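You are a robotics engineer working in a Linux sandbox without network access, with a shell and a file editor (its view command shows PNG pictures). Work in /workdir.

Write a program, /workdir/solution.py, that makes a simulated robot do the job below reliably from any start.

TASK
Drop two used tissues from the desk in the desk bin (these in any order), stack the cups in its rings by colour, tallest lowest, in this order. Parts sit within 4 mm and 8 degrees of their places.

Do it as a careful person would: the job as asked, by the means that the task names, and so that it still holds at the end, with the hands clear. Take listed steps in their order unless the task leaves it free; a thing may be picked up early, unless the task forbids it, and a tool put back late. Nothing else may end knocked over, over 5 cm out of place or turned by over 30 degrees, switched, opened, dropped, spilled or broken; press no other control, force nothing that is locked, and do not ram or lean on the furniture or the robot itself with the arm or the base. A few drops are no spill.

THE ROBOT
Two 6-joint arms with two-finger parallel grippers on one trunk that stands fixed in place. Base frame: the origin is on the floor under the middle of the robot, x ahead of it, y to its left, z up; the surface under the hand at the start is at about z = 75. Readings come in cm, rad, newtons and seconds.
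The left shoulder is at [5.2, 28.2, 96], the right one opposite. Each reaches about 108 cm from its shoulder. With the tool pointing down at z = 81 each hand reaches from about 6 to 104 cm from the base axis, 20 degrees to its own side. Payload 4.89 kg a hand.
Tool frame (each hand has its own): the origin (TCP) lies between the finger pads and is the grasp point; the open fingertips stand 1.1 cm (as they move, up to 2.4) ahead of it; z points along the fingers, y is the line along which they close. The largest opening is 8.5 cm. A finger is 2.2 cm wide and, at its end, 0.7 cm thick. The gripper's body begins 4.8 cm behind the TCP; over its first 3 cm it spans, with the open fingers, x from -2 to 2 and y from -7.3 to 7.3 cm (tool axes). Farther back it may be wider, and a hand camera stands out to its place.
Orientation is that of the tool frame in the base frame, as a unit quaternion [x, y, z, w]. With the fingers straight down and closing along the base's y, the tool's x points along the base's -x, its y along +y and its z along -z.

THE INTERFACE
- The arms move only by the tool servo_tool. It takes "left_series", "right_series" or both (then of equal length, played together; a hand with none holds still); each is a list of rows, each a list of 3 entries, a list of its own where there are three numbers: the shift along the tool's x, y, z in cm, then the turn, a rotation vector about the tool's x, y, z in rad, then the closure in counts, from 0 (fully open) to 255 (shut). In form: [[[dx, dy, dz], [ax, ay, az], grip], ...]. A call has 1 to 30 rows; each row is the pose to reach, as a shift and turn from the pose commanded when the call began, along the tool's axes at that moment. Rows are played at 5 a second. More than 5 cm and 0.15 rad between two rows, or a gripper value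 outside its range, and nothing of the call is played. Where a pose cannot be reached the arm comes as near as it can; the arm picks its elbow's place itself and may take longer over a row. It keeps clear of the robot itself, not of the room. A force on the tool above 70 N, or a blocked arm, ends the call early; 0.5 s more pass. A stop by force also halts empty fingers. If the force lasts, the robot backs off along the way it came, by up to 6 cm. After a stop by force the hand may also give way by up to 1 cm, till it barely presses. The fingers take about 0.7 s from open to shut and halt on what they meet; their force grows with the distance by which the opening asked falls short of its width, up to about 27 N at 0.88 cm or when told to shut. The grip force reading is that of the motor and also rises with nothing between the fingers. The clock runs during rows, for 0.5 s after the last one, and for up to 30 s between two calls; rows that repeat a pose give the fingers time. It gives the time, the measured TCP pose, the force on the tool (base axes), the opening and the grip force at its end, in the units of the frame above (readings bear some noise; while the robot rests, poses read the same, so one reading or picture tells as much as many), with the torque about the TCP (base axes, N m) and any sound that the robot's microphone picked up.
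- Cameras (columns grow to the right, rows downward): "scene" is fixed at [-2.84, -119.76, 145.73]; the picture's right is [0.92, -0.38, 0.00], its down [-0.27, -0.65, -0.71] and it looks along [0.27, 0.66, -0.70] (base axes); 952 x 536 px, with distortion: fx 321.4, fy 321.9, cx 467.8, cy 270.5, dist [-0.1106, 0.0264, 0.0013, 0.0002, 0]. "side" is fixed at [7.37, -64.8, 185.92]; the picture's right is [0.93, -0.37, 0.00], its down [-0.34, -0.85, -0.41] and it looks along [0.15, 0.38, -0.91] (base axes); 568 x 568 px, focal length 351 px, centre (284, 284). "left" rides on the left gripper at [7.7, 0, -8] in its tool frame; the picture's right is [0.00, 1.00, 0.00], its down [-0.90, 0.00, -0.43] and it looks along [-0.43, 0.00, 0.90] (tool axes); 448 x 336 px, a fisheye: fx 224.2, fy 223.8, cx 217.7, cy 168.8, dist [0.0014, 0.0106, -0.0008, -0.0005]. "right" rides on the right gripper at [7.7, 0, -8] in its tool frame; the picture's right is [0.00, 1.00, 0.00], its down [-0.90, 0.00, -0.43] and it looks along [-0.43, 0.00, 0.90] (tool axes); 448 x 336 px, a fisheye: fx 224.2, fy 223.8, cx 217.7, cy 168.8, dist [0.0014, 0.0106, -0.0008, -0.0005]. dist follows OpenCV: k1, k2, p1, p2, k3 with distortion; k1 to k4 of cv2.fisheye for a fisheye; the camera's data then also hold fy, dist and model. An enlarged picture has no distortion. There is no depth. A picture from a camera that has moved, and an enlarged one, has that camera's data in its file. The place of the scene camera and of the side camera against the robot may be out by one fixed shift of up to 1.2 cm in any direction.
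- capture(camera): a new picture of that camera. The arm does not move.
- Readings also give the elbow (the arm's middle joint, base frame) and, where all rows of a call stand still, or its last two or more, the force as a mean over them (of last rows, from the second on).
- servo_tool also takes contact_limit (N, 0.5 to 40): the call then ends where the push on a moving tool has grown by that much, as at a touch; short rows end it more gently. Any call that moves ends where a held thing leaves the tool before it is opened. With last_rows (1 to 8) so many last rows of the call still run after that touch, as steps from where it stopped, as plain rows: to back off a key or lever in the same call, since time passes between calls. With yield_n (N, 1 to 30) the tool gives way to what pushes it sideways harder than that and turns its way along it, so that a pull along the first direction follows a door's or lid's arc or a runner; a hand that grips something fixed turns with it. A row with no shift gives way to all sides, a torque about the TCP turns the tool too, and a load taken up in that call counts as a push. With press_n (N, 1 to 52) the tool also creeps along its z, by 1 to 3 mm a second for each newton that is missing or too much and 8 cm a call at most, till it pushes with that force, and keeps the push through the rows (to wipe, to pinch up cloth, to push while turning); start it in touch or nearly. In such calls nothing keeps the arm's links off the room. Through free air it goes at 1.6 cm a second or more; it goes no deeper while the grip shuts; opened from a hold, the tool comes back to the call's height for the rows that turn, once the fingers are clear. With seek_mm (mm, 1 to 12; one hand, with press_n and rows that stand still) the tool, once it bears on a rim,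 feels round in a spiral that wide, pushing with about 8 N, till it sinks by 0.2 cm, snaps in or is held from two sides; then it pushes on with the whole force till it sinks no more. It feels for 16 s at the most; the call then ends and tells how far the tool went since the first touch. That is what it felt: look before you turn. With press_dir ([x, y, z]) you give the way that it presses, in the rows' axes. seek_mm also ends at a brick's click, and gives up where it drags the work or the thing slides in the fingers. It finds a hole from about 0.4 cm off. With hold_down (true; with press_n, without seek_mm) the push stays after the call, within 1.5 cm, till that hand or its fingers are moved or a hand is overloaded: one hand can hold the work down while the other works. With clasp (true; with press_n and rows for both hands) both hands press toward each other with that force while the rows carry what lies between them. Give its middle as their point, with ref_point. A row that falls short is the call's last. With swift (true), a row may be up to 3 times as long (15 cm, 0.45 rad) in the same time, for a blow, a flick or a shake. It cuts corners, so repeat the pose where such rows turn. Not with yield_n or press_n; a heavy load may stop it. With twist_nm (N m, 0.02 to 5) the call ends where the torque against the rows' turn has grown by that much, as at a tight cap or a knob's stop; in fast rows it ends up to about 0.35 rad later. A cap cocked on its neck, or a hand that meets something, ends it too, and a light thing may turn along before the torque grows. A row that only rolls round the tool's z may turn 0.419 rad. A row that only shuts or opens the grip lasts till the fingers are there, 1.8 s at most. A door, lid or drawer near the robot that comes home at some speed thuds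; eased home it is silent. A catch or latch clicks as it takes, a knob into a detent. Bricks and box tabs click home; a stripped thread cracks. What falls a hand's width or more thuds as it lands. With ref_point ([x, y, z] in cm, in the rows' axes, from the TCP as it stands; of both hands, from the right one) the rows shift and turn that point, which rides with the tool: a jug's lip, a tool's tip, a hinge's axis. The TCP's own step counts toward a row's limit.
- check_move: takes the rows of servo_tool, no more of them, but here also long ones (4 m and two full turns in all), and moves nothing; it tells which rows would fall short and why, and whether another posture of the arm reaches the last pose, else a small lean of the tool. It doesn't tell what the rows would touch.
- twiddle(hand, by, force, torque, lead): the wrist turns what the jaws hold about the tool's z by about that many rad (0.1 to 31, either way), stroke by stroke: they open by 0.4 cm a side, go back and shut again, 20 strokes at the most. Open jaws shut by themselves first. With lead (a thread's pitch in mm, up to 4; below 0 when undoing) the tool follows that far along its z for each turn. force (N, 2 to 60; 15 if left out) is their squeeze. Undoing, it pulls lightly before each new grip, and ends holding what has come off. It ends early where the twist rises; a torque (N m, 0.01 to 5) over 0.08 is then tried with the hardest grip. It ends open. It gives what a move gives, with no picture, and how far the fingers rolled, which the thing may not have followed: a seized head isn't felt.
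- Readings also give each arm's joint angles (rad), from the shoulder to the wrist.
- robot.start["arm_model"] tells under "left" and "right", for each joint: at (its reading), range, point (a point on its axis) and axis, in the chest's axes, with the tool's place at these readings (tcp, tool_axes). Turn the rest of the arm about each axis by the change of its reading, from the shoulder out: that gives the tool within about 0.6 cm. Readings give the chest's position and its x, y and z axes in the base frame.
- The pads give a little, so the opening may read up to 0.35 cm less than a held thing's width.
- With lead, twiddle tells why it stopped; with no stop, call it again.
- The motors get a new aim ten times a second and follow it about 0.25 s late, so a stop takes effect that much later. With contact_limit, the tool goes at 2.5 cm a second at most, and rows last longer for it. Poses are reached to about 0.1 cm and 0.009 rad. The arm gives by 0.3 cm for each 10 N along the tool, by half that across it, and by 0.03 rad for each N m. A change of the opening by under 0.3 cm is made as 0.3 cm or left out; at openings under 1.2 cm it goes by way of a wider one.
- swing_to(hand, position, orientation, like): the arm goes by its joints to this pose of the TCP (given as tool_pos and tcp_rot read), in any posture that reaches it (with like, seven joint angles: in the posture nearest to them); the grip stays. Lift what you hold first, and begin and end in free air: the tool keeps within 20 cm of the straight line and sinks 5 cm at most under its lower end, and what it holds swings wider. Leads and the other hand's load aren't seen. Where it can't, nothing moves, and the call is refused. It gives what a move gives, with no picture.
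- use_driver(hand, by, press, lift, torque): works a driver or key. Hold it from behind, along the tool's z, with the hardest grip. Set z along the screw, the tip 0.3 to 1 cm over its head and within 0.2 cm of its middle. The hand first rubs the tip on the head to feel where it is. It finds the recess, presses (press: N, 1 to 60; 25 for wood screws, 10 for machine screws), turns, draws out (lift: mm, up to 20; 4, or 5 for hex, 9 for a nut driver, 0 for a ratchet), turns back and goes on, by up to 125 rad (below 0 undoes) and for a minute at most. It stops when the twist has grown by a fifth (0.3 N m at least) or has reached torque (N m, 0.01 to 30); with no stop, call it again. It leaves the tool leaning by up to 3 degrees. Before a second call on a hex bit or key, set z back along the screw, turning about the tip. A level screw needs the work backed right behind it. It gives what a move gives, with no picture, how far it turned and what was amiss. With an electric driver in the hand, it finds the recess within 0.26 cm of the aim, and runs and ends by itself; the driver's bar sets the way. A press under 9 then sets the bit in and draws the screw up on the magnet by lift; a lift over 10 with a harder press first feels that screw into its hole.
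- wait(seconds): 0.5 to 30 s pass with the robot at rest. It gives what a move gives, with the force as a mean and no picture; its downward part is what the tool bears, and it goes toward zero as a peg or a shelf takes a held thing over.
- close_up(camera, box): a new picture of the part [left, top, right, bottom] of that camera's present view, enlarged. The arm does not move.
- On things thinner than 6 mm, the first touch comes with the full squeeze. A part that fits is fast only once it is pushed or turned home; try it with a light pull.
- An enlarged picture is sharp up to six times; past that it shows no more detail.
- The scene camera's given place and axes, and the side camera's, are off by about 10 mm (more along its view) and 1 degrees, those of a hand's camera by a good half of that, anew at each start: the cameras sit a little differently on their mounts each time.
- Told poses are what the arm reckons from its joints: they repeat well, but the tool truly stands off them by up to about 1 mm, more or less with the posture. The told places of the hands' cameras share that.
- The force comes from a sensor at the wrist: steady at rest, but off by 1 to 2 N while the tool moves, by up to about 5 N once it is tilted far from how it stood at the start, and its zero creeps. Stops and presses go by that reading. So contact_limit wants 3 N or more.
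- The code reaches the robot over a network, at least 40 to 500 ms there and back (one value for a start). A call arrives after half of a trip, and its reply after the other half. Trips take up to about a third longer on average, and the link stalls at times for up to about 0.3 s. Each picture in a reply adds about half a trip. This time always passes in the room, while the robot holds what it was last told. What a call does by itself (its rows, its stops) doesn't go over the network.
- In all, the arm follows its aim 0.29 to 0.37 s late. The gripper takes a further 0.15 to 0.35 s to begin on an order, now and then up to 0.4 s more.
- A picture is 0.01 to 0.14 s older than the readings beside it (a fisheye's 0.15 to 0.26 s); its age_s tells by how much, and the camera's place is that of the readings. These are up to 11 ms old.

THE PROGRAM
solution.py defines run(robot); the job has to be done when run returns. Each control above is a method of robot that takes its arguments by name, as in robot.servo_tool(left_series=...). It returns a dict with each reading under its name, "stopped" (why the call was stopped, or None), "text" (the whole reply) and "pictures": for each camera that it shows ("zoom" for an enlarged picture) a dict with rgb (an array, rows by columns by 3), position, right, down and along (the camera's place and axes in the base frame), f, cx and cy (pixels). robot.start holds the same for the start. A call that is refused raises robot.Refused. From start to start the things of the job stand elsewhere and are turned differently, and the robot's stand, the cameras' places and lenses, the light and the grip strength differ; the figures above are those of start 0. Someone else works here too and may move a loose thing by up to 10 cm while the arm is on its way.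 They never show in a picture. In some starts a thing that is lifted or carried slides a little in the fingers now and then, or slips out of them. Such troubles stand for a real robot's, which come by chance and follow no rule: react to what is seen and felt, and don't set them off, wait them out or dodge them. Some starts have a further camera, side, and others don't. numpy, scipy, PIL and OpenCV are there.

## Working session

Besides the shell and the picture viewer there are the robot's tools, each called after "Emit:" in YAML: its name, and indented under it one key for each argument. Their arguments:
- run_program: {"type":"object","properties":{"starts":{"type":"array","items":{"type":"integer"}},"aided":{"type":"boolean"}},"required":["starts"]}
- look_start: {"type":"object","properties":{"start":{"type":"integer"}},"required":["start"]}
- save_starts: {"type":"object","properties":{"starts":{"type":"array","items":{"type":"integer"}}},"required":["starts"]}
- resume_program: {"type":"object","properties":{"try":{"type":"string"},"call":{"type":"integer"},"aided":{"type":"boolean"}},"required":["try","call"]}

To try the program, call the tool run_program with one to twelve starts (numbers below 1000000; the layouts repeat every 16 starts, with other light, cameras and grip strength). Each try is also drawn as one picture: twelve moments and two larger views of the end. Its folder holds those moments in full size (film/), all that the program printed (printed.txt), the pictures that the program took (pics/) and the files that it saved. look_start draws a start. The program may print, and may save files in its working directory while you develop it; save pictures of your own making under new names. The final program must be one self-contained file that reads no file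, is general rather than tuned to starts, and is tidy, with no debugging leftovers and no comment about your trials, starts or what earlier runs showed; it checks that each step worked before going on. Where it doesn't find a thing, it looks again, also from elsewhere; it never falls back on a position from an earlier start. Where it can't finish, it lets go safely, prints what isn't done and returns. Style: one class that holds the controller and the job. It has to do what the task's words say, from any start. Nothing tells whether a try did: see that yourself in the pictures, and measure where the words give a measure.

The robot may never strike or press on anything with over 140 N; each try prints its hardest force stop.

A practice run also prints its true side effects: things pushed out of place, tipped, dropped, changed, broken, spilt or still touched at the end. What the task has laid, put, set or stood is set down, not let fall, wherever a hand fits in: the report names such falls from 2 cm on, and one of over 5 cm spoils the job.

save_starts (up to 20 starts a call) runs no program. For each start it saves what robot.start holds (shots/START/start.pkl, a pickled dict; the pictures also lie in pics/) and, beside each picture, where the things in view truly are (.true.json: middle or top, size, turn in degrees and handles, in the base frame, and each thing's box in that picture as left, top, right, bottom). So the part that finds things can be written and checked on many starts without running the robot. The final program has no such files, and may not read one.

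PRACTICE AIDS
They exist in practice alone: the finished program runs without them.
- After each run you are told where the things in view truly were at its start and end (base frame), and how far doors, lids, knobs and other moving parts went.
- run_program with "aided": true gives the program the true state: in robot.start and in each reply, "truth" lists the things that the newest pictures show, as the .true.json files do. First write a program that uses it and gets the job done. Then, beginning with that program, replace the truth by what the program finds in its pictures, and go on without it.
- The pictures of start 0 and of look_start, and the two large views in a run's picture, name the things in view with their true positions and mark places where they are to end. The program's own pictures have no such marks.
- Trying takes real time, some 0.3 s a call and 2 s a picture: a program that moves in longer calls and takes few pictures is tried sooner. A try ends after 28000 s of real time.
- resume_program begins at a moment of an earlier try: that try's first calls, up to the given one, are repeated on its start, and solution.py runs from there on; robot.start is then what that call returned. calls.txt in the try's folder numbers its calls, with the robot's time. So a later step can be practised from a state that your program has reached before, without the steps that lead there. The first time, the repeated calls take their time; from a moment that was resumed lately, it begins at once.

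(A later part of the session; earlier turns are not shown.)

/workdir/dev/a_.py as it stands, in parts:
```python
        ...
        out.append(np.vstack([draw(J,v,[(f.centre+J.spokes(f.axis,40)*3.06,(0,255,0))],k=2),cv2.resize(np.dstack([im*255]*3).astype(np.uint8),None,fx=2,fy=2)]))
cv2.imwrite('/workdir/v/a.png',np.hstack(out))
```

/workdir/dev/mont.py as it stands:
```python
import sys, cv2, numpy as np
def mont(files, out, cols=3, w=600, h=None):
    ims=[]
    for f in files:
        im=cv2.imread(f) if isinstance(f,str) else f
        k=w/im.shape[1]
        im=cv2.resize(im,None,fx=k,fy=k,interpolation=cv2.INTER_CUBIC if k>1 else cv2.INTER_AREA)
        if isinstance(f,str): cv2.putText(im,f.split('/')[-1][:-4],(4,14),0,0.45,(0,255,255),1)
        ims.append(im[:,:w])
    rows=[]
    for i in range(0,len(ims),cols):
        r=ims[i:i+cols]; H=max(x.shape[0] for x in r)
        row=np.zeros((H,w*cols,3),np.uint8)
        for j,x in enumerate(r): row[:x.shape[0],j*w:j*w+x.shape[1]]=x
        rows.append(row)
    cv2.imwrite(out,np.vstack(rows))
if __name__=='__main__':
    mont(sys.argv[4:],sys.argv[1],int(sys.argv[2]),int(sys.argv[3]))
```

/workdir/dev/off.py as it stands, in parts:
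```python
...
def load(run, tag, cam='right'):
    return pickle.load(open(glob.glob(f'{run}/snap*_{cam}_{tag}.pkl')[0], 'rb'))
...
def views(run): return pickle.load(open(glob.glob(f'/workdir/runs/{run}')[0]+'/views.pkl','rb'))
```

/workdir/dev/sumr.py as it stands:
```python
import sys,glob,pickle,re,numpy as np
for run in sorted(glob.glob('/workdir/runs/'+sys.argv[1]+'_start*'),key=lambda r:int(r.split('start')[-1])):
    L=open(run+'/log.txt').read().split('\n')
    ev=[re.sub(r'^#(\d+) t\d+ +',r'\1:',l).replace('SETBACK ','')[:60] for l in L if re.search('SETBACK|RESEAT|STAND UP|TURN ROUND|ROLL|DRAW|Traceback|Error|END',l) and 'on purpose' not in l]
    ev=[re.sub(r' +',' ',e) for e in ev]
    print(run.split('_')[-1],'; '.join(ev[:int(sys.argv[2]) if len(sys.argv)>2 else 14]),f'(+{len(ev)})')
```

Emit:
run_program:
  starts: [39,40,41,42,43,44]
  aided: true

```text
start 39: the program ran to its end; ended at 703 s after 447 calls; force stops 0; side effects: none; picture: runs/029_start39/film.png
truly, at the start (base frame, cm): used tissue middle [37.4, 32.5, 76.1], its own corners [[29.2, 40.3, 75.0], [33.3, 30.7, 76.4], [42.7, 26.1, 78.4], [41.7, 35.1, 77.8]], 67% lying open; desk bin middle [43.9, 13.6, 79.9], turned 176.0 degrees; used tissue middle [39.0, 49.4, 76.1], its own corners [[33.3, 53.0, 79.3], [33.0, 42.5, 75.2], [46.3, 43.8, 78.4], [46.3, 57.1, 75.0]], 75% lying open; tall used paper cup middle [53.1, -15.5, 80.8], turned -54.0 degrees; short used paper cup middle [31.8, -28.1, 79.8], turned 7.0 degrees; used coffee cup middle [39.6, -14.5, 78.0], turned -84.0 degrees; used coffee cup middle [47.9, -27.8, 78.0], turned -109.0 degrees; used coffee cup middle [44.6, -40.2, 78.0], turned -122.0 degrees; large notebook cover middle [61.6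, 27.2, 75.7], turned to 1.1 degrees (shut 0.0, open 175.0); bottle cap middle [75.5, -28.7, 94.0], turned -90.0 degrees; wet wipe middle [77.8, 46.1, 80.4], its own corners [[71.5, 41.7, 80.3], [70.8, 48.7, 80.7], [84.2, 50.1, 80.7], [84.9, 43.1, 80.3]], 36% lying open; wipes lid middle [77.2, 52.0, 82.5], turned to 170.0 degrees (shut 0.0, open 150.0); earbud case lid middle [76.4, 28.0, 77.1], turned to -0.0 degrees (shut 0.0, open 105.0); wet wipes pack middle [77.8, 46.1, 78.5], turned -84.0 degrees; earbud case middle [76.5, 28.0, 75.7], turned -78.0 degrees; small notebook cover middle [76.3, 43.3, 75.4], turned to -0.0 degrees (shut 0.0, open 175.0)
truly, at the end (base frame, cm): used tissue middle [37.4, 32.5, 76.1], its own corners [[29.2, 40.3, 75.0], [33.3, 30.7, 76.4], [42.7, 26.1, 78.4], [41.7, 35.1, 77.8]], 67% lying open; desk bin middle [43.9, 13.6, 79.9], turned 176.0 degrees; used tissue middle [39.0, 49.4, 76.1], its own corners [[33.3, 53.0, 79.3], [33.0, 42.5, 75.2], [46.3, 43.8, 78.4], [46.3, 57.1, 75.0]], 75% lying open; tall used paper cup middle [32.7, 9.4, 81.6], turned -78.0 degrees; short used paper cup middle [32.6, 9.4, 85.3], turned 35.0 degrees; used coffee cup middle [33.1, 19.4, 78.9], turned 106.0 degrees; used coffee cup middle [33.1, 19.4, 81.1], turned -119.0 degrees; used coffee cup middle [33.0, 19.4, 83.3], turned -141.0 degrees
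truly, parts that move: large notebook cover turns from 0 (shut) to 175 (open) degrees: 1.1 at the start, 1.1 to 1.1 on the way, 1.1 at the end; wipes lid turns from 0 (shut) to 150 (open) degrees: 170 at the start, 170 to 170 on the way, 170 at the end; earbud case lid turns from 0 (shut) to 105 (open) degrees: -0 at the start, -0 to -0 on the way, -0 at the end; small notebook cover turns from 0 (shut) to 175 (open) degrees: -0 at the start, -0 to -0 on the way, -0 at the end; forward arrow key slides from 0 (shut) to 1 (open) mm: -0 at the start, -0 to -0 on the way, -0 at the end; down arrow key slides from 0 (shut) to 1 (open) mm: -0 at the start, -0 to -0 on the way, -0 at the end; up arrow key slides from 0 (shut) to 1 (open) mm: -0 at the start, -0 to -0 on the way, -0 at the end; click pad slides from 0 (shut) to 1 (open) mm: -0 at the start, -0 to -0 on the way, -0 at the end
Done.

start 40: the program ran to its end; ended at 13253 s after 6962 calls; force stops 0; side effects: none; picture: runs/029_start40/film.png
truly, at the start (base frame, cm): used tissue middle [37.2, 32.3, 76.3], its own corners [[29.2, 40.3, 75.0], [33.2, 30.5, 76.3], [42.0, 26.9, 78.9], [41.9, 35.3, 78.3]], 67% lying open; desk bin middle [43.3, 10.6, 79.8], turned 55.0 degrees; used tissue middle [39.0, 49.4, 76.1], its own corners [[33.3, 53.0, 79.3], [33.0, 42.5, 75.2], [46.3, 43.8, 78.4], [46.3, 57.1, 75.0]], 75% lying open; tall used paper cup middle [50.9, -18.5, 80.8], turned 83.0 degrees; short used paper cup middle [32.4, -28.2, 79.8], turned 122.0 degrees; used coffee cup middle [31.9, -13.3, 78.0], turned -91.0 degrees; used coffee cup middle [51.9, -29.0, 78.0], turned -95.0 degrees; used coffee cup middle [42.3, -41.7, 78.0], turned -102.0 degrees; bottle cap middle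 [75.5, -28.7, 94.0], turned -90.0 degrees; large notebook cover middle [63.7, 27.3, 75.5], turned to -0.0 degrees (shut 0.0, open 175.0); wipes lid middle [77.2, 52.0, 82.5], turned to 170.0 degrees (shut 0.0, open 150.0); wet wipe middle [77.8, 46.1, 80.4], its own corners [[71.5, 41.7, 80.3], [70.8, 48.7, 80.7], [84.2, 50.1, 80.7], [84.9, 43.1, 80.3]], 36% lying open; wet wipes pack middle [77.8, 46.1, 78.5], turned -84.0 degrees; drinking bottle middle [75.5, -28.5, 84.5], turned -90.0 degrees; small notebook cover middle [76.3, 43.3, 75.4], turned to -0.0 degrees (shut 0.0, open 175.0); earbud case lid middle [76.4, 28.0, 77.1], turned to -0.0 degrees (shut 0.0, open 105.0)
truly, at the end (base frame, cm): used tissue middle [37.2, 32.3, 76.3], its own corners [[29.2, 40.3, 75.0], [33.2, 30.5, 76.3], [42.0, 26.9, 78.9], [41.9, 35.3, 78.3]], 67% lying open; desk bin middle [43.3, 10.6, 79.8], turned 55.0 degrees; used tissue middle [39.0, 49.4, 76.1], its own corners [[33.3, 53.0, 79.3], [33.0, 42.5, 75.2], [46.3, 43.8, 78.4], [46.3, 57.1, 75.0]], 75% lying open; tall used paper cup middle [58.3, 31.5, 78.6], turned -142.0 degrees; short used paper cup middle [32.4, -28.2, 79.8], turned 122.0 degrees; used coffee cup middle [64.8, 9.0, 77.6], turned 177.0 degrees; used coffee cup middle [53.8, 16.8, 79.1], turned -56.0 degrees; used coffee cup middle [53.8, 16.8, 81.3], turned -77.0 degrees; click pad middle [71.8, 7.3, 76.6], slid to -0.0 (shut 0.0, open 0.1); alt key middle [76.8, 14.3, 76.6], slid to -0.0 (shut 0.0, open 0.1); lock key middle [76.8, 16.2, 76.6], slid to -0.0 (shut 0.0, open 0.1); space key middle [76.9, 7.5, 76.6], slid to -0.0 (shut 0.0, open 0.1); fn key middle [76.8, 18.1, 76.6], slid to -0.0 (shut 0.0, open 0.1); letter c key middle [78.7,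 12.4, 76.6], slid to -0.0 (shut 0.0, open 0.1); letter x key middle [78.6, 14.3, 76.6], slid to -0.0 (shut 0.0, open 0.1); letter v key middle [78.7, 10.5, 76.6], slid to -0.0 (shut 0.0, open 0.1)
truly, parts that move: large notebook cover turns from 0 (shut) to 175 (open) degrees: -0 at the start, -0 to -0 on the way, -0 at the end; wipes lid turns from 0 (shut) to 150 (open) degrees: 170 at the start, 170 to 170 on the way, 170 at the end; small notebook cover turns from 0 (shut) to 175 (open) degrees: -0 at the start, -0 to -0 on the way, -0 at the end; earbud case lid turns from 0 (shut) to 105 (open) degrees: -0 at the start, -0 to -0 on the way, -0 at the end; forward arrow key slides from 0 (shut) to 1 (open) mm: -0 at the start, -0 to -0 on the way, -0 at the end; down arrow key slides from 0 (shut) to 1 (open) mm: -0 at the start, -0 to -0 on the way, -0 at the end; up arrow key slides from 0 (shut) to 1 (open) mm: -0 at the start, -0 to -0 on the way, -0 at the end; back arrow key slides from 0 (shut) to 1 (open) mm: -0 at the start, -0 to -0 on the way, -0 at the end
Not done: the white ring holds 0 of its 2 cups; the brown ring holds 2 of its 3 cups.

start 41: the program ran to its end; ended at 3427 s after 2064 calls; force stops 0; side effects: none; picture: runs/029_start41/film.png
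truly, at the start (base frame, cm): used tissue middle [37.9, 31.3, 76.1], its own corners [[29.7, 39.1, 75.0], [33.8, 29.2, 77.0], [44.5, 24.6, 78.5], [42.5, 34.7, 78.3]], 69% lying open; desk bin middle [44.5, 5.2, 79.8], turned 23.0 degrees; used tissue middle [39.0, 49.4, 76.1], its own corners [[33.3, 53.0, 79.3], [33.0, 42.5, 75.2], [46.3, 43.8, 78.4], [46.3, 57.1, 75.0]], 75% lying open; tall used paper cup middle [46.6, -16.7, 80.8], turned 10.0 degrees; short used paper cup middle [30.9, -30.9, 79.8], turned 77.0 degrees; used coffee cup middle [36.6, -15.5, 78.0], turned -106.0 degrees; used coffee cup middle [47.7, -26.7, 78.0], turned -106.0 degrees; used coffee cup middle [40.3, -41.1, 78.0], turned -87.0 degrees; bottle cap middle [75.5, -28.7, 94.0], turned -90.0 degrees; drinking bottle middle [75.5, -28.5, 84.5], turned -90.0 degrees; sticky note middle [65.0, -59.0, 106.0], turned 180.0 degrees; large notebook cover middle [57.4, 29.1, 75.5], turned to -0.0 degrees (shut 0.0, open 175.0); charging plug middle [56.5, -36.9, 75.4], turned 90.0 degrees
truly, at the end (base frame, cm): used tissue middle [37.9, 31.3, 76.1], its own corners [[29.7, 39.1, 75.0], [33.8, 29.2, 77.0], [44.5, 24.6, 78.5], [42.5, 34.7, 78.3]], 69% lying open; desk bin middle [44.5, 5.3, 79.8], turned 23.0 degrees; used tissue middle [39.0, 49.4, 76.1], its own corners [[33.3, 53.0, 79.3], [33.0, 42.5, 75.2], [46.3, 43.8, 78.4], [46.3, 57.1, 75.0]], 75% lying open; tall used paper cup middle [52.5, 14.1, 81.8], turned 15.0 degrees; short used paper cup middle [62.7, 13.8, 80.5], turned 111.0 degrees; used coffee cup middle [56.5, 5.1, 79.0], turned 3.0 degrees; used coffee cup middle [56.5, 5.0, 81.4], turned -15.0 degrees; used coffee cup middle [56.5, 5.0, 83.6], turned -104.0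 degrees; click pad middle [71.8, 7.3, 76.6], slid to -0.0 (shut 0.0, open 0.1); bottle cap middle [75.6, -28.7, 94.0], turned -90.0 degrees; space key middle [76.9, 7.5, 76.6], slid to -0.0 (shut 0.0, open 0.1); back arrow key middle [77.0, -1.3, 76.6], slid to -0.0 (shut 0.0, open 0.1); laptop lid middle [94.4, 7.0, 86.4], turned to 116.4 degrees (shut 0.0, open 115.0); laptop middle [78.3, 6.8, 75.9], turned -89.0 degrees; second shift key middle [78.9, -4.0, 76.6], slid to -0.0 (shut 0.0, open 0.1); enter key middle [80.6, -4.4, 76.6], slid to -0.0 (shut 0.0, open 0.1)
truly, parts that move: large notebook cover turns from 0 (shut) to 175 (open) degrees: -0 at the start, -0 to -0 on the way, -0 at the end; click pad slides from 0 (shut) to 1 (open) mm: -0 at the start, -0 to -0 on the way, -0 at the end; space key slides from 0 (shut) to 1 (open) mm: -0 at the start, -0 to -0 on the way, -0 at the end; shift key slides from 0 (shut) to 1 (open) mm: -0 at the start, -0 to -0 on the way, -0 at the end; earbud case lid turns from 0 (shut) to 105 (open) degrees: -0 at the start, -0 to -0 on the way, -0 at the end; caps key slides from 0 (shut) to 1 (open) mm: -0 at the start, -0 to -0 on the way, -0 at the end; second shift key slides from 0 (shut) to 1 (open) mm: -0 at the start, -0 to -0 on the way, -0 at the end; alt key slides from 0 (shut) to 1 (open) mm: -0 at the start, -0 to -0 on the way, -0 at the end
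Not done: the white ring holds 1 of its 2 cups.

start 42: the program ran to its end; ended at 12503 s after 6834 calls; force stops 0; side effects: none; picture: runs/029_start42/film.png
truly, at the start (base frame, cm): used tissue middle [39.0, 49.4, 76.1], its own corners [[33.3, 53.0, 79.3], [33.0, 42.5, 75.2], [46.3, 43.8, 78.4], [46.3, 57.1, 75.0]], 75% lying open; desk bin middle [43.4, 5.1, 79.8], turned -174.0 degrees; used tissue middle [37.9, 31.3, 76.1], its own corners [[29.7, 39.1, 75.0], [33.8, 29.2, 77.0], [44.5, 24.6, 78.5], [42.5, 34.7, 78.3]], 69% lying open; tall used paper cup middle [51.4, -16.6, 80.8], turned 45.0 degrees; short used paper cup middle [33.0, -28.5, 79.8], turned 92.0 degrees; used coffee cup middle [38.1, -12.8, 78.0], turned -87.0 degrees; used coffee cup middle [52.1, -29.8, 78.0], turned -87.0 degrees; used coffee cup middle [44.0, -39.8, 78.0], turned -60.0 degrees; bottle cap middle [75.5, -28.7, 94.0], turned -90.0 degrees; drinking bottle middle [75.5, -28.5, 84.5], turned -90.0 degrees; charging plug middle [56.5, -36.9, 75.4], turned 90.0 degrees; sticky note middle [65.0, -59.0, 106.0], turned 180.0 degrees; second shift key middle [78.9, -4.0, 76.6], slid to -0.0 (shut 0.0, open 0.1); second alt key middle [77.0, 0.7, 76.6], slid to -0.0 (shut 0.0, open 0.1); sticky note middle [77.0, -59.0, 108.0], turned 180.0 degrees; backspace key middle [84.2, -4.7, 76.6], slid to -0.0 (shut 0.0, open 0.1)
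truly, at the end (base frame, cm): used tissue middle [39.0, 49.4, 76.1], its own corners [[33.3, 53.0, 79.3], [33.0, 42.5, 75.2], [46.3, 43.8, 78.4], [46.3, 57.1, 75.0]], 75% lying open; desk bin middle [43.4, 5.1, 79.8], turned -174.0 degrees; used tissue middle [37.9, 31.8, 76.0], its own corners [[29.9, 39.8, 75.0], [33.8, 30.2, 77.0], [44.6, 24.4, 78.4], [42.7, 34.9, 78.3]], 70% lying open; tall used paper cup middle [33.2, -1.0, 81.6], turned 75.0 degrees; short used paper cup middle [35.2, -17.7, 3.1], turned 74.0 degrees; used coffee cup middle [33.2, -0.9, 80.8], turned -172.0 degrees; used coffee cup middle [29.6, 22.0, 78.0], turned 38.0 degrees; used coffee cup middle [44.0, -39.8, 78.0], turned -60.0 degrees; bottle cap middle [75.5, -28.7, 94.0], turned -90.0 degrees; drinking bottle middle [75.5, -28.5, 84.5], turned -90.0 degrees; charging plug middle [56.5, -36.9, 75.4], turned 90.0 degrees
truly, parts that move: second shift key slides from 0 (shut) to 1 (open) mm: -0 at the start, -0 to -0 on the way, -0 at the end; second alt key slides from 0 (shut) to 1 (open) mm: -0 at the start, -0 to -0 on the way, -0 at the end; backspace key slides from 0 (shut) to 1 (open) mm: -0 at the start, -0 to -0 on the way, -0 at the end; forward arrow key slides from 0 (shut) to 1 (open) mm: -0 at the start, -0 to -0 on the way, -0 at the end; down arrow key slides from 0 (shut) to 1 (open) mm: -0 at the start, -0 to -0 on the way, -0 at the end; click pad slides from 0 (shut) to 1 (open) mm: -0 at the start, -0 to -0 on the way, -0 at the end; large notebook cover turns from 0 (shut) to 175 (open) degrees: -0 at the start, -0 to -0 on the way, -0 at the end; space key slides from 0 (shut) to 1 (open) mm: -0 at the start, -0 to -0 on the way, -0 at the end
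Not done: the white ring holds 1 of its 2 cups; the brown ring holds 0 of its 3 cups.

start 43: the program ran to its end; ended at 4575 s after 2067 calls; force stops 0; side effects: none; picture: runs/029_start43/film.png
truly, at the start (base frame, cm): used tissue middle [49.0, 39.4, 76.1], its own corners [[43.3, 43.0, 79.3], [43.0, 32.5, 75.2], [56.3, 33.8, 78.4], [56.3, 47.1, 75.0]], 75% lying open; desk bin middle [48.5, 0.3, 79.6], turned -92.0 degrees; used tissue middle [47.6, 22.3, 76.7], its own corners [[39.4, 29.7, 75.0], [43.0, 20.9, 77.2], [53.2, 15.5, 78.1], [51.9, 25.0, 78.3]], 61% lying open; tall used paper cup middle [62.6, -23.8, 80.8], turned -161.0 degrees; short used paper cup middle [42.2, -40.4, 79.8], turned -174.0 degrees; used coffee cup middle [45.3, -29.0, 78.0], turned -112.0 degrees; used coffee cup middle [57.2, -37.5, 78.0], turned -107.0 degrees; used coffee cup middle [53.9, -52.6, 78.0], turned -108.0 degrees; bottle cap middle [85.5, -38.7, 94.0], turned -90.0 degrees; large notebook middle [72.5, 17.1, 75.2], turned -118.0 degrees
truly, at the end (base frame, cm): used tissue middle [49.0, 39.4, 76.1], its own corners [[43.3, 43.0, 79.3], [43.0, 32.5, 75.2], [56.3, 33.8, 78.4], [56.3, 47.1, 75.0]], 75% lying open; desk bin middle [48.5, 0.3, 79.6], turned -92.0 degrees; used tissue middle [47.6, 22.3, 76.7], its own corners [[39.4, 29.7, 75.0], [43.0, 20.9, 77.2], [53.2, 15.5, 78.1], [51.9, 25.0, 78.3]], 61% lying open; tall used paper cup middle [53.9, -10.6, 82.0], turned -151.0 degrees; short used paper cup middle [57.5, -9.5, 89.7], turned 179.0 degrees; used coffee cup middle [43.1, -10.6, 78.8], turned -97.0 degrees; used coffee cup middle [43.1, -10.6, 81.0], turned -30.0 degrees; used coffee cup middle [43.1,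 -10.6, 83.3], turned -50.0 degrees
truly, parts that move: forward arrow key slides from 0 (shut) to 1 (open) mm: -0 at the start, -0 to -0 on the way, -0 at the end; down arrow key slides from 0 (shut) to 1 (open) mm: -0 at the start, -0 to -0 on the way, -0 at the end; click pad slides from 0 (shut) to 1 (open) mm: -0 at the start, -0 to -0 on the way, -0 at the end; back arrow key slides from 0 (shut) to 1 (open) mm: -0 at the start, -0 to -0 on the way, -0 at the end; second alt key slides from 0 (shut) to 1 (open) mm: -0 at the start, -0 to -0 on the way, -0 at the end; up arrow key slides from 0 (shut) to 1 (open) mm: -0 at the start, -0 to -0 on the way, -0 at the end; space key slides from 0 (shut) to 1 (open) mm: -0 at the start, -0 to -0 on the way, -0 at the end; slash key slides from 0 (shut) to 1 (open) mm: -0 at the start, -0 to -0 on the way, -0 at the end
Not done: the white ring holds 0 of its 2 cups.

start 44: the program ran to its end; ended at 4694 s after 2652 calls; force stops 0; side effects: none; picture: runs/029_start44/film.png
truly, at the start (base frame, cm): used tissue middle [39.0, 49.4, 76.1], its own corners [[33.3, 53.0, 79.3], [32.9, 42.5, 75.2], [46.3, 43.8, 78.4], [46.3, 57.1, 75.0]], 75% lying open; desk bin middle [37.4, 4.2, 79.6], turned 101.0 degrees; used tissue middle [37.9, 31.3, 76.1], its own corners [[29.7, 39.1, 75.0], [33.8, 29.2, 77.0], [44.5, 24.6, 78.5], [42.5, 34.7, 78.3]], 69% lying open; tall used paper cup middle [47.8, -19.1, 80.8], turned -100.0 degrees; short used paper cup middle [30.8, -27.6, 79.8], turned -108.0 degrees; used coffee cup middle [36.3, -18.0, 78.0], turned -89.0 degrees; used coffee cup middle [52.0, -29.4, 78.0], turned -67.0 degrees; used coffee cup middle [43.2, -37.9, 78.0], turned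 -90.0 degrees; bottle cap middle [75.5, -28.7, 94.0], turned -90.0 degrees; large notebook middle [62.4, 27.2, 75.2], turned -118.0 degrees; large notebook cover middle [63.7, 27.3, 75.5], turned to -0.0 degrees (shut 0.0, open 175.0); drinking bottle middle [75.5, -28.5, 84.5], turned -90.0 degrees; earbud case lid middle [76.4, 28.0, 77.1], turned to -0.0 degrees (shut 0.0, open 105.0); sticky note middle [65.0, -58.9, 106.0], turned -180.0 degrees; charging plug middle [56.5, -36.9, 75.4], turned 90.0 degrees; wet wipe middle [77.8, 46.1, 80.4], its own corners [[71.5, 41.7, 80.3], [70.7, 48.7, 80.7], [84.2, 50.1, 80.7], [84.9, 43.1, 80.3]], 36% lying open
truly, at the end (base frame, cm): used tissue middle [39.0, 49.4, 76.1], its own corners [[33.3, 53.0, 79.3], [32.9, 42.5, 75.2], [46.3, 43.8, 78.4], [46.3, 57.1, 75.0]], 75% lying open; desk bin middle [37.4, 4.2, 79.6], turned 101.0 degrees; used tissue middle [36.4, 29.1, 75.9], its own corners [[27.8, 36.8, 75.0], [31.0, 24.7, 79.0], [42.5, 23.1, 78.3], [41.1, 32.7, 78.3]], 73% lying open; tall used paper cup middle [30.4, 14.1, 81.6], turned 116.0 degrees; short used paper cup middle [37.6, 2.4, 79.3], turned 179.0 degrees; used coffee cup middle [40.3, 16.0, 78.8], turned -88.0 degrees; used coffee cup middle [40.3, 16.0, 81.2], turned -17.0 degrees; used coffee cup middle [40.3, 16.0, 83.3], turned -129.0 degrees; large notebook cover middle [63.7, 27.3, 75.5], turned to -0.0 degrees (shut 0.0, open 175.0)
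truly, parts that move: large notebook cover turns from 0 (shut) to 175 (open) degrees: -0 at the start, -0 to -0 on the way, -0 at the end; earbud case lid turns from 0 (shut) to 105 (open) degrees: -0 at the start, -0 to -0 on the way, -0 at the end; forward arrow key slides from 0 (shut) to 1 (open) mm: -0 at the start, -0 to -0 on the way, -0 at the end; down arrow key slides from 0 (shut) to 1 (open) mm: -0 at the start, -0 to -0 on the way, -0 at the end; end key slides from 0 (shut) to 1 (open) mm: -0 at the start, -0 to -0 on the way, -0 at the end; click pad slides from 0 (shut) to 1 (open) mm: -0 at the start, -0 to -0 on the way, -0 at the end; alt key slides from 0 (shut) to 1 (open) mm: -0 at the start, -0 to -0 on the way, -0 at the end; lock key slides from 0 (shut) to 1 (open) mm: -0 at the start, -0 to -0 on the way, -0 at the end
Not done: the white ring holds 1 of its 2 cups.
```

```bash
cd /workdir; python3 dev/sumr.py 029 22
```

```text
start39 42:the tall cup slipped out of the fingers; 136:RESEAT white [-0.07 0.05 0.28]; 160:RESEAT white [-0.03 -0.03 0.46]; 183:RESEAT white [-0.04 -0.08 0.5 ]; 241:STAND UP [ 54. -12.03]; 363:RESEAT brown [0.01 0.03 0.18]; 390:RESEAT brown [-0.04 0.01 0.25]; 416:RESEAT brown [0.03 0. 0.27]; 447:END cpu 43 (+9)
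start40 94:STAND UP [ 55.5 -12.96]; 97:TURN ROUND [ 55.5 -12.96]; 103:ROLL FREE; 262:there is no room to get at the fallen tall cup; 338:STAND UP [ 56. -11.46]; 341:TURN ROUND [ 56. -11.46]; 347:ROLL FREE; 506:there is no room to get at the fallen tall cup; 591:no tall cup is to be seen; 668:STAND UP [ 55.5 -12.96]; 671:TURN ROUND [ 55.5 -12.96]; 677:ROLL FREE; 836:there is no room to get at the fallen tall cup; 908:no tall cup is to be seen; 979:STAND UP [ 55. -12.96]; 982:TURN ROUND [ 55. -12.96]; 988:ROLL FREE; 1147:there is no room to get at the fallen tall cup; 1222:no tall cup is to be seen; 1295:STAND UP [ 55.5 -13.46]; 1298:TURN ROUND [ 55.5 -13.46]; 1304:ROLL FREE (+121)
start41 90:STAND UP [ 57. -14.51]; 90:TURN ROUND [ 57. -14.51]; 90:ROLL FREE; 119:STAND UP [ 57.5 -13.51]; 119:TURN ROUND [ 57.5 -13.51]; 119:ROLL FREE; 144:STAND UP [ 57. -14.01]; 144:TURN ROUND [ 57. -14.01]; 144:ROLL FREE; 169:STAND UP [ 57. -14.51]; 169:TURN ROUND [ 57. -14.51]; 169:ROLL FREE; 194:STAND UP [ 57. -14.01]; 194:TURN ROUND [ 57. -14.01]; 194:ROLL FREE; 221:STAND UP [ 57. -14.01]; 221:TURN ROUND [ 57. -14.01]; 221:ROLL FREE; 303:STAND UP [ 57.5 -14.51]; 306:TURN ROUND [ 57.5 -14.51]; 344:STAND UP [ 57.5 -15.51]; 344:TURN ROUND [ 57.5 -15.51] (+51)
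start42 62:STAND UP [ 54.49 -43.52]; 233:STAND UP [ 57.99 -15.02]; 233:TURN ROUND [ 57.99 -15.02]; 239:ROLL FREE; 398:there is no room to get at the fallen short cup; 468:no short cup is to be seen; 559:no short cup is to be seen; 635:STAND UP [ 57.99 -16.02]; 635:TURN ROUND [ 57.99 -16.02]; 638:ROLL FREE; 797:there is no room to get at the fallen short cup; 888:no short cup is to be seen; 983:no short cup is to be seen; 1057:STAND UP [ 57.99 -16.02]; 1057:TURN ROUND [ 57.99 -16.02]; 1060:ROLL FREE; 1219:there is no room to get at the fallen short cup; 1285:STAND UP [ 57.99 -15.52]; 1285:TURN ROUND [ 57.99 -15.52]; 1291:ROLL FREE; 1450:there is no room to get at the fallen short cup; 1524:no short cup is to be seen (+113)
start43 52:RESEAT white [ 1.39 -2.81 3.23]; 84:the short cup is no longer where it was; 150:what hides the white ring is not to be made out; 243:STAND UP [ 65.51 -24. ]; 248:the tall cup is no longer where it was; 298:STAND UP [ 65.51 -24.5 ]; 303:the tall cup is no longer where it was; 337:STAND UP [ 65.01 -24. ]; 342:the tall cup is no longer where it was; 436:STAND UP [ 65.01 -24. ]; 441:the tall cup is no longer where it was; 540:STAND UP [ 65.51 -23.5 ]; 545:the tall cup is no longer where it was; 579:STAND UP [ 66.01 -24.5 ]; 584:the tall cup is no longer where it was; 618:STAND UP [ 66.01 -24. ]; 623:the tall cup is no longer where it was; 657:STAND UP [ 66.01 -23.5 ]; 662:the tall cup is no longer where it was; 696:STAND UP [ 65.51 -24.5 ]; 701:the tall cup is no longer where it was; 763:RESEAT brown [ 1.35 -2.74 2.45] (+50)
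start44 75:STAND UP [ 58.5 -17.01]; 238:no short cup is to be seen; 311:no short cup is to be seen; 379:no short cup is to be seen; 458:no short cup is to be seen; 527:no short cup is to be seen; 605:no short cup is to be seen; 681:no short cup is to be seen; 764:no short cup is to be seen; 842:no short cup is to be seen; 917:no short cup is to be seen; 1186:STAND UP [ 54.5 -23.51]; 1446:STAND UP [ 42. -33.01]; 1446:TURN ROUND [ 42. -33.01]; 1449:ROLL FREE; 1608:there is no room to get at the fallen short cup; 1676:no short cup is to be seen; 1755:no short cup is to be seen; 1824:no short cup is to be seen; 1907:no short cup is to be seen; 1991:no short cup is to be seen; 2072:no short cup is to be seen (+30)
```

```bash
cd /workdir/dev; cat > t4.py <<'E'
from off import *
import sys
out=[]
for a in sys.argv[1:]:
    run,n=a.split(':'); V=[v for v in views(run) if v['n']<=int(n)]; v=V[-1]
    im=np.asarray(v['pic']['rgb'])[...,::-1].copy(); cv2.putText(im,f"{run[-2:]}:{v['n']}",(5,20),0,.7,(0,255,255),2); out.append(im)
while len(out)%3: out.append(out[0]*0)
cv2.imwrite('/workdir/v/a.png',np.vstack([np.hstack(out[i:i+3]) for i in range(0,len(out),3)]))
E
python3 t4.py 029_start40:94 029_start41:90 029_start41:344 029_start42:62 029_start43:52 029_start43:84 029_start43:243 029_start44:75 029_start44:180
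for r in 40 41 42 43 44; do echo == $r; grep -E "DROP|lying \[" ../runs/029_start$r/log.txt | head -4 | sed 's/  */ /g' | cut -c1-120; done
```

```text
== 40
#47 t101 DROP tall cup [46.75 17.97 96.9 ]
#94 t205 lying [58.01 31.92 78.21] head 124 tilt 84 0.6 err [-0.29 0.42 -0.39] 85
#338 t475 lying [57.97 32.14 78.21] head 123 tilt 84 0.62 err [-0.33 0.64 -0.39] 85
#668 t954 lying [57.98 32. 78.21] head 125 tilt 84 0.64 err [-0.32 0.5 -0.39] 85
== 41
#41 t66 DROP tall cup [52.12 14.12 97.01]
#73 t114 DROP short cup [ 50.78 7.82 100.41]
#90 t143 lying [63.71 10.31 78.2 ] head 200 tilt 83 0.62 err [ 0.11 0.21 -2.4 ] 165
#119 t193 lying [63.84 10.54 78.2 ] head 198 tilt 83 0.62 err [ 0.24 0.14 -2.4 ] 165
== 42
#41 t80 DROP tall cup [38.86 -5.87 97.07]
#58 t114 lying [ 39.46 -14.66 78.56] head 305 tilt 38 1.0 err [ 0.06 -0.06 -0.24] 39
#62 t122 lying [ 60.54 -18.9 78.21] head 286 tilt 84 0.82 err [-0.06 -0.1 0.11] 85
#115 t228 lying [ 39.43 -14.64 78.61] head 305 tilt 39 1.0 err [ 0.03 -0.04 -0.19] 39
== 43
#41 t79 DROP tall cup [ 54.48 -13.77 91.25]
#112 t204 DROP short cup [ 52.06 -11.48 100.26]
#146 t285 lying [88.81 5.62 78.2 ] head 87 tilt 83 0.62 err [ 31.31 15.12 -11.6 ] 52
#165 t324 lying [56.23 -9.64 81.99] head 216 tilt 15 0.68 err [ 2.33 1.06 -0.01] 15
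== 44
#42 t78 DROP tall cup [29.42 14.82 93.68]
#75 t147 lying [33. 13.83 82.51] head 354 tilt 40 0.97 err [ 0.2 0.03 -0.09] 39
#159 t303 DROP short cup [ 30.07 9.49 100.15]
#991 t1864 lying [64.9 29.61 78.2 ] head 55 tilt 83 0.6 err [34.5 15.51 -3.4 ] 0
```

View /workdir/v/a.png

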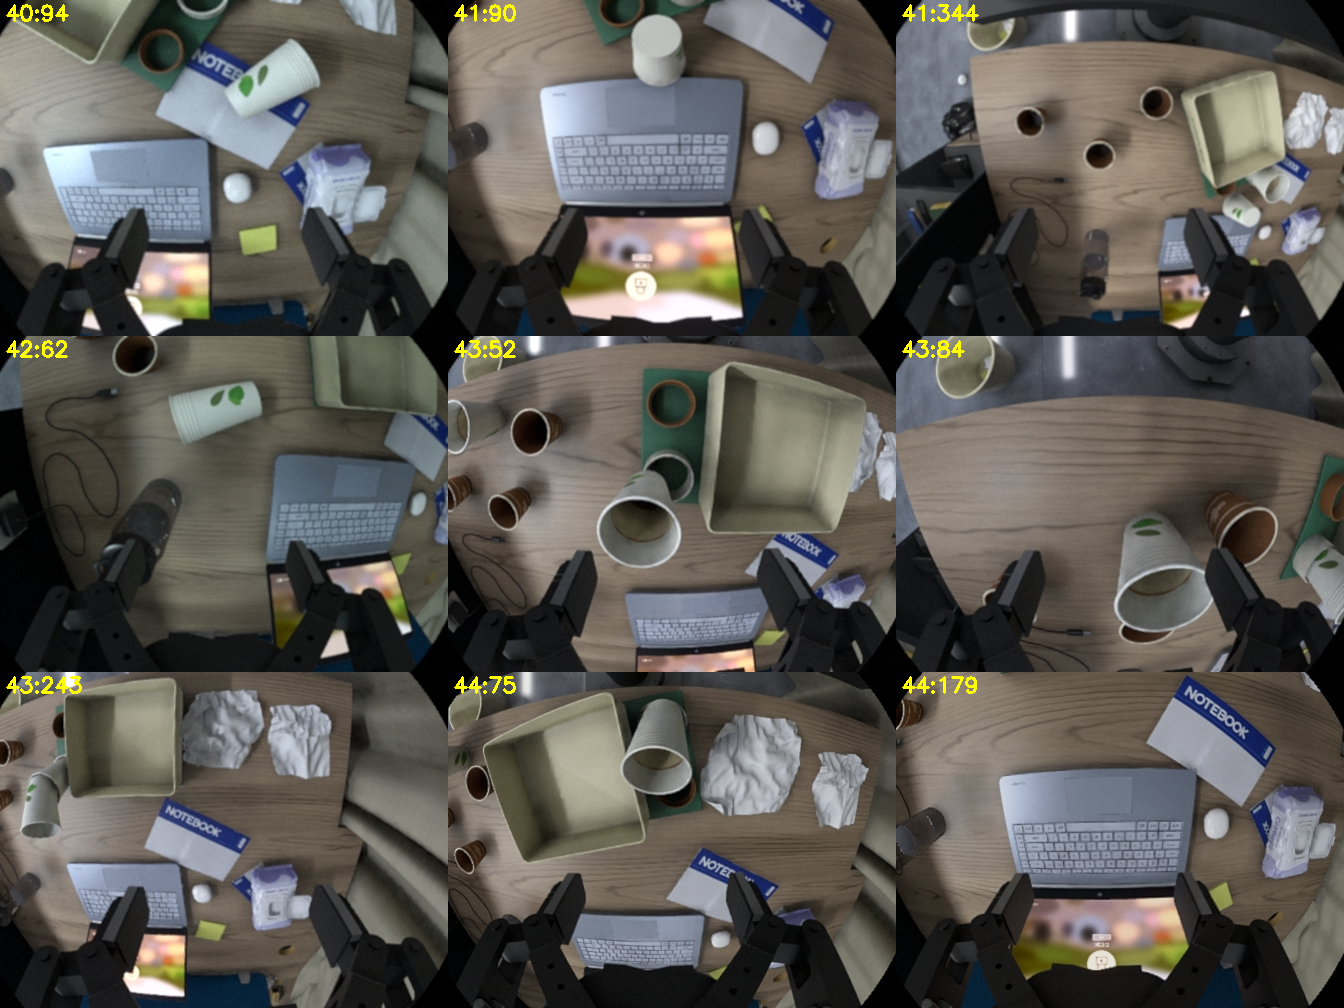

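```bash
cd /workdir/dev; cat > slips.py <<'E'
from off import *
import re,os
tot=0
for run in sorted(glob.glob('/workdir/runs/*_start*')):
    if not os.path.exists(run+'/log.txt') or not os.path.exists(run+'/views.pkl'): continue
    L=open(run+'/log.txt').read().split('\n')
    if not any('TAKE' in l for l in L): continue
    tot+=1
    ks=[k for k,l in enumerate(L) if 'cup slipped' in l]
    if not ks: continue
    try: V=pickle.load(open(run+'/views.pkl','rb'))
    except Exception as e: print(run,'?'); continue
    for k in ks[:3]:
        n=int(re.match(r'#(\d+)',L[k])[1]); tk=[l for l in L[:k] if 'TAKE' in l][-1]
        m=re.match(r'#(\d+) t\d+ TAKE (\w+) cup \[(.*)\]',tk); p=np.array(m[3].split(),float)
        v=[v for v in V if v['n']<=n][-1]; before=[v for v in V if v['n']<=int(m[1])][-1]
        later=[w for w in V if w['n']>n][:6]
        known=[np.array(t['centre']) for w in V if w['n']<=int(m[1]) for t in w['truth'] if 'cup' in t['name']]
        new=[(t['centre'],t['tilt']) for w in later[1:] for t in w['truth'] if m[2] in t['name'] and min(np.linalg.norm(t['centre']-q) for q in known)>.3]
        print(run[14:],m[2],int(m[1]),n,'from',p[:2].round(),'hand',v['pose'][:3].round(),v['by'],'->',new[-1:] )
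print(tot)
E
python3 slips.py | sed 's/  */ /g'
```

```text
010_start20 tall 86 101 from [ 57. -21.] hand [64. 2. 88.] ['lower'] -> [([67.0, 1.9, 82.6], 33)]
011_start20 coffee 271 291 from [ 54. -37.] hand [62. -8. 98.] ['carry'] -> [([60.3, -7.6, 83.5], 30)]
012_start18 coffee 284 307 from [ 49. -46.] hand [ 57. -11. 88.] ['lower'] -> [([57.6, -11.2, 83.3], 0)]
012_start20 coffee 176 185 from [ 55. -37.] hand [ 65. -15. 96.] ['carry'] -> [([69.4, -16.0, 77.6], 83)]
015_start28 short 111 119 from [ 31. -28.] hand [30. 14. 99.] ['carry'] -> [([31.0, -23.9, 79.8], 0)]
015_start28 short 140 148 from [ 31. -24.] hand [30. 14. 99.] ['carry'] -> [([30.9, -22.9, 79.8], 0)]
015_start28 short 169 178 from [ 31. -23.] hand [30. 14. 99.] ['carry'] -> [([30.3, 14.2, 85.1], 0)]
015_start30 coffee 141 149 from [ 40. -17.] hand [ 40. -17. 86.] ['carry'] -> []
029_start39 tall 34 42 from [ 53. -15.] hand [34. -3. 89.] ['carry'] -> [([39.9, -2.5, 80.8], 0)]
029_start42 coffee 2077 2087 from [ 52. -30.] hand [32. 9. 93.] ['carry'] -> [([26.1, 25.7, 77.6], 83)]
029_start42 coffee 2473 2489 from [ 53. -22.] hand [32. 9. 87.] ['carry'] -> [([29.6, 22.0, 78.0], 180)]
37
```

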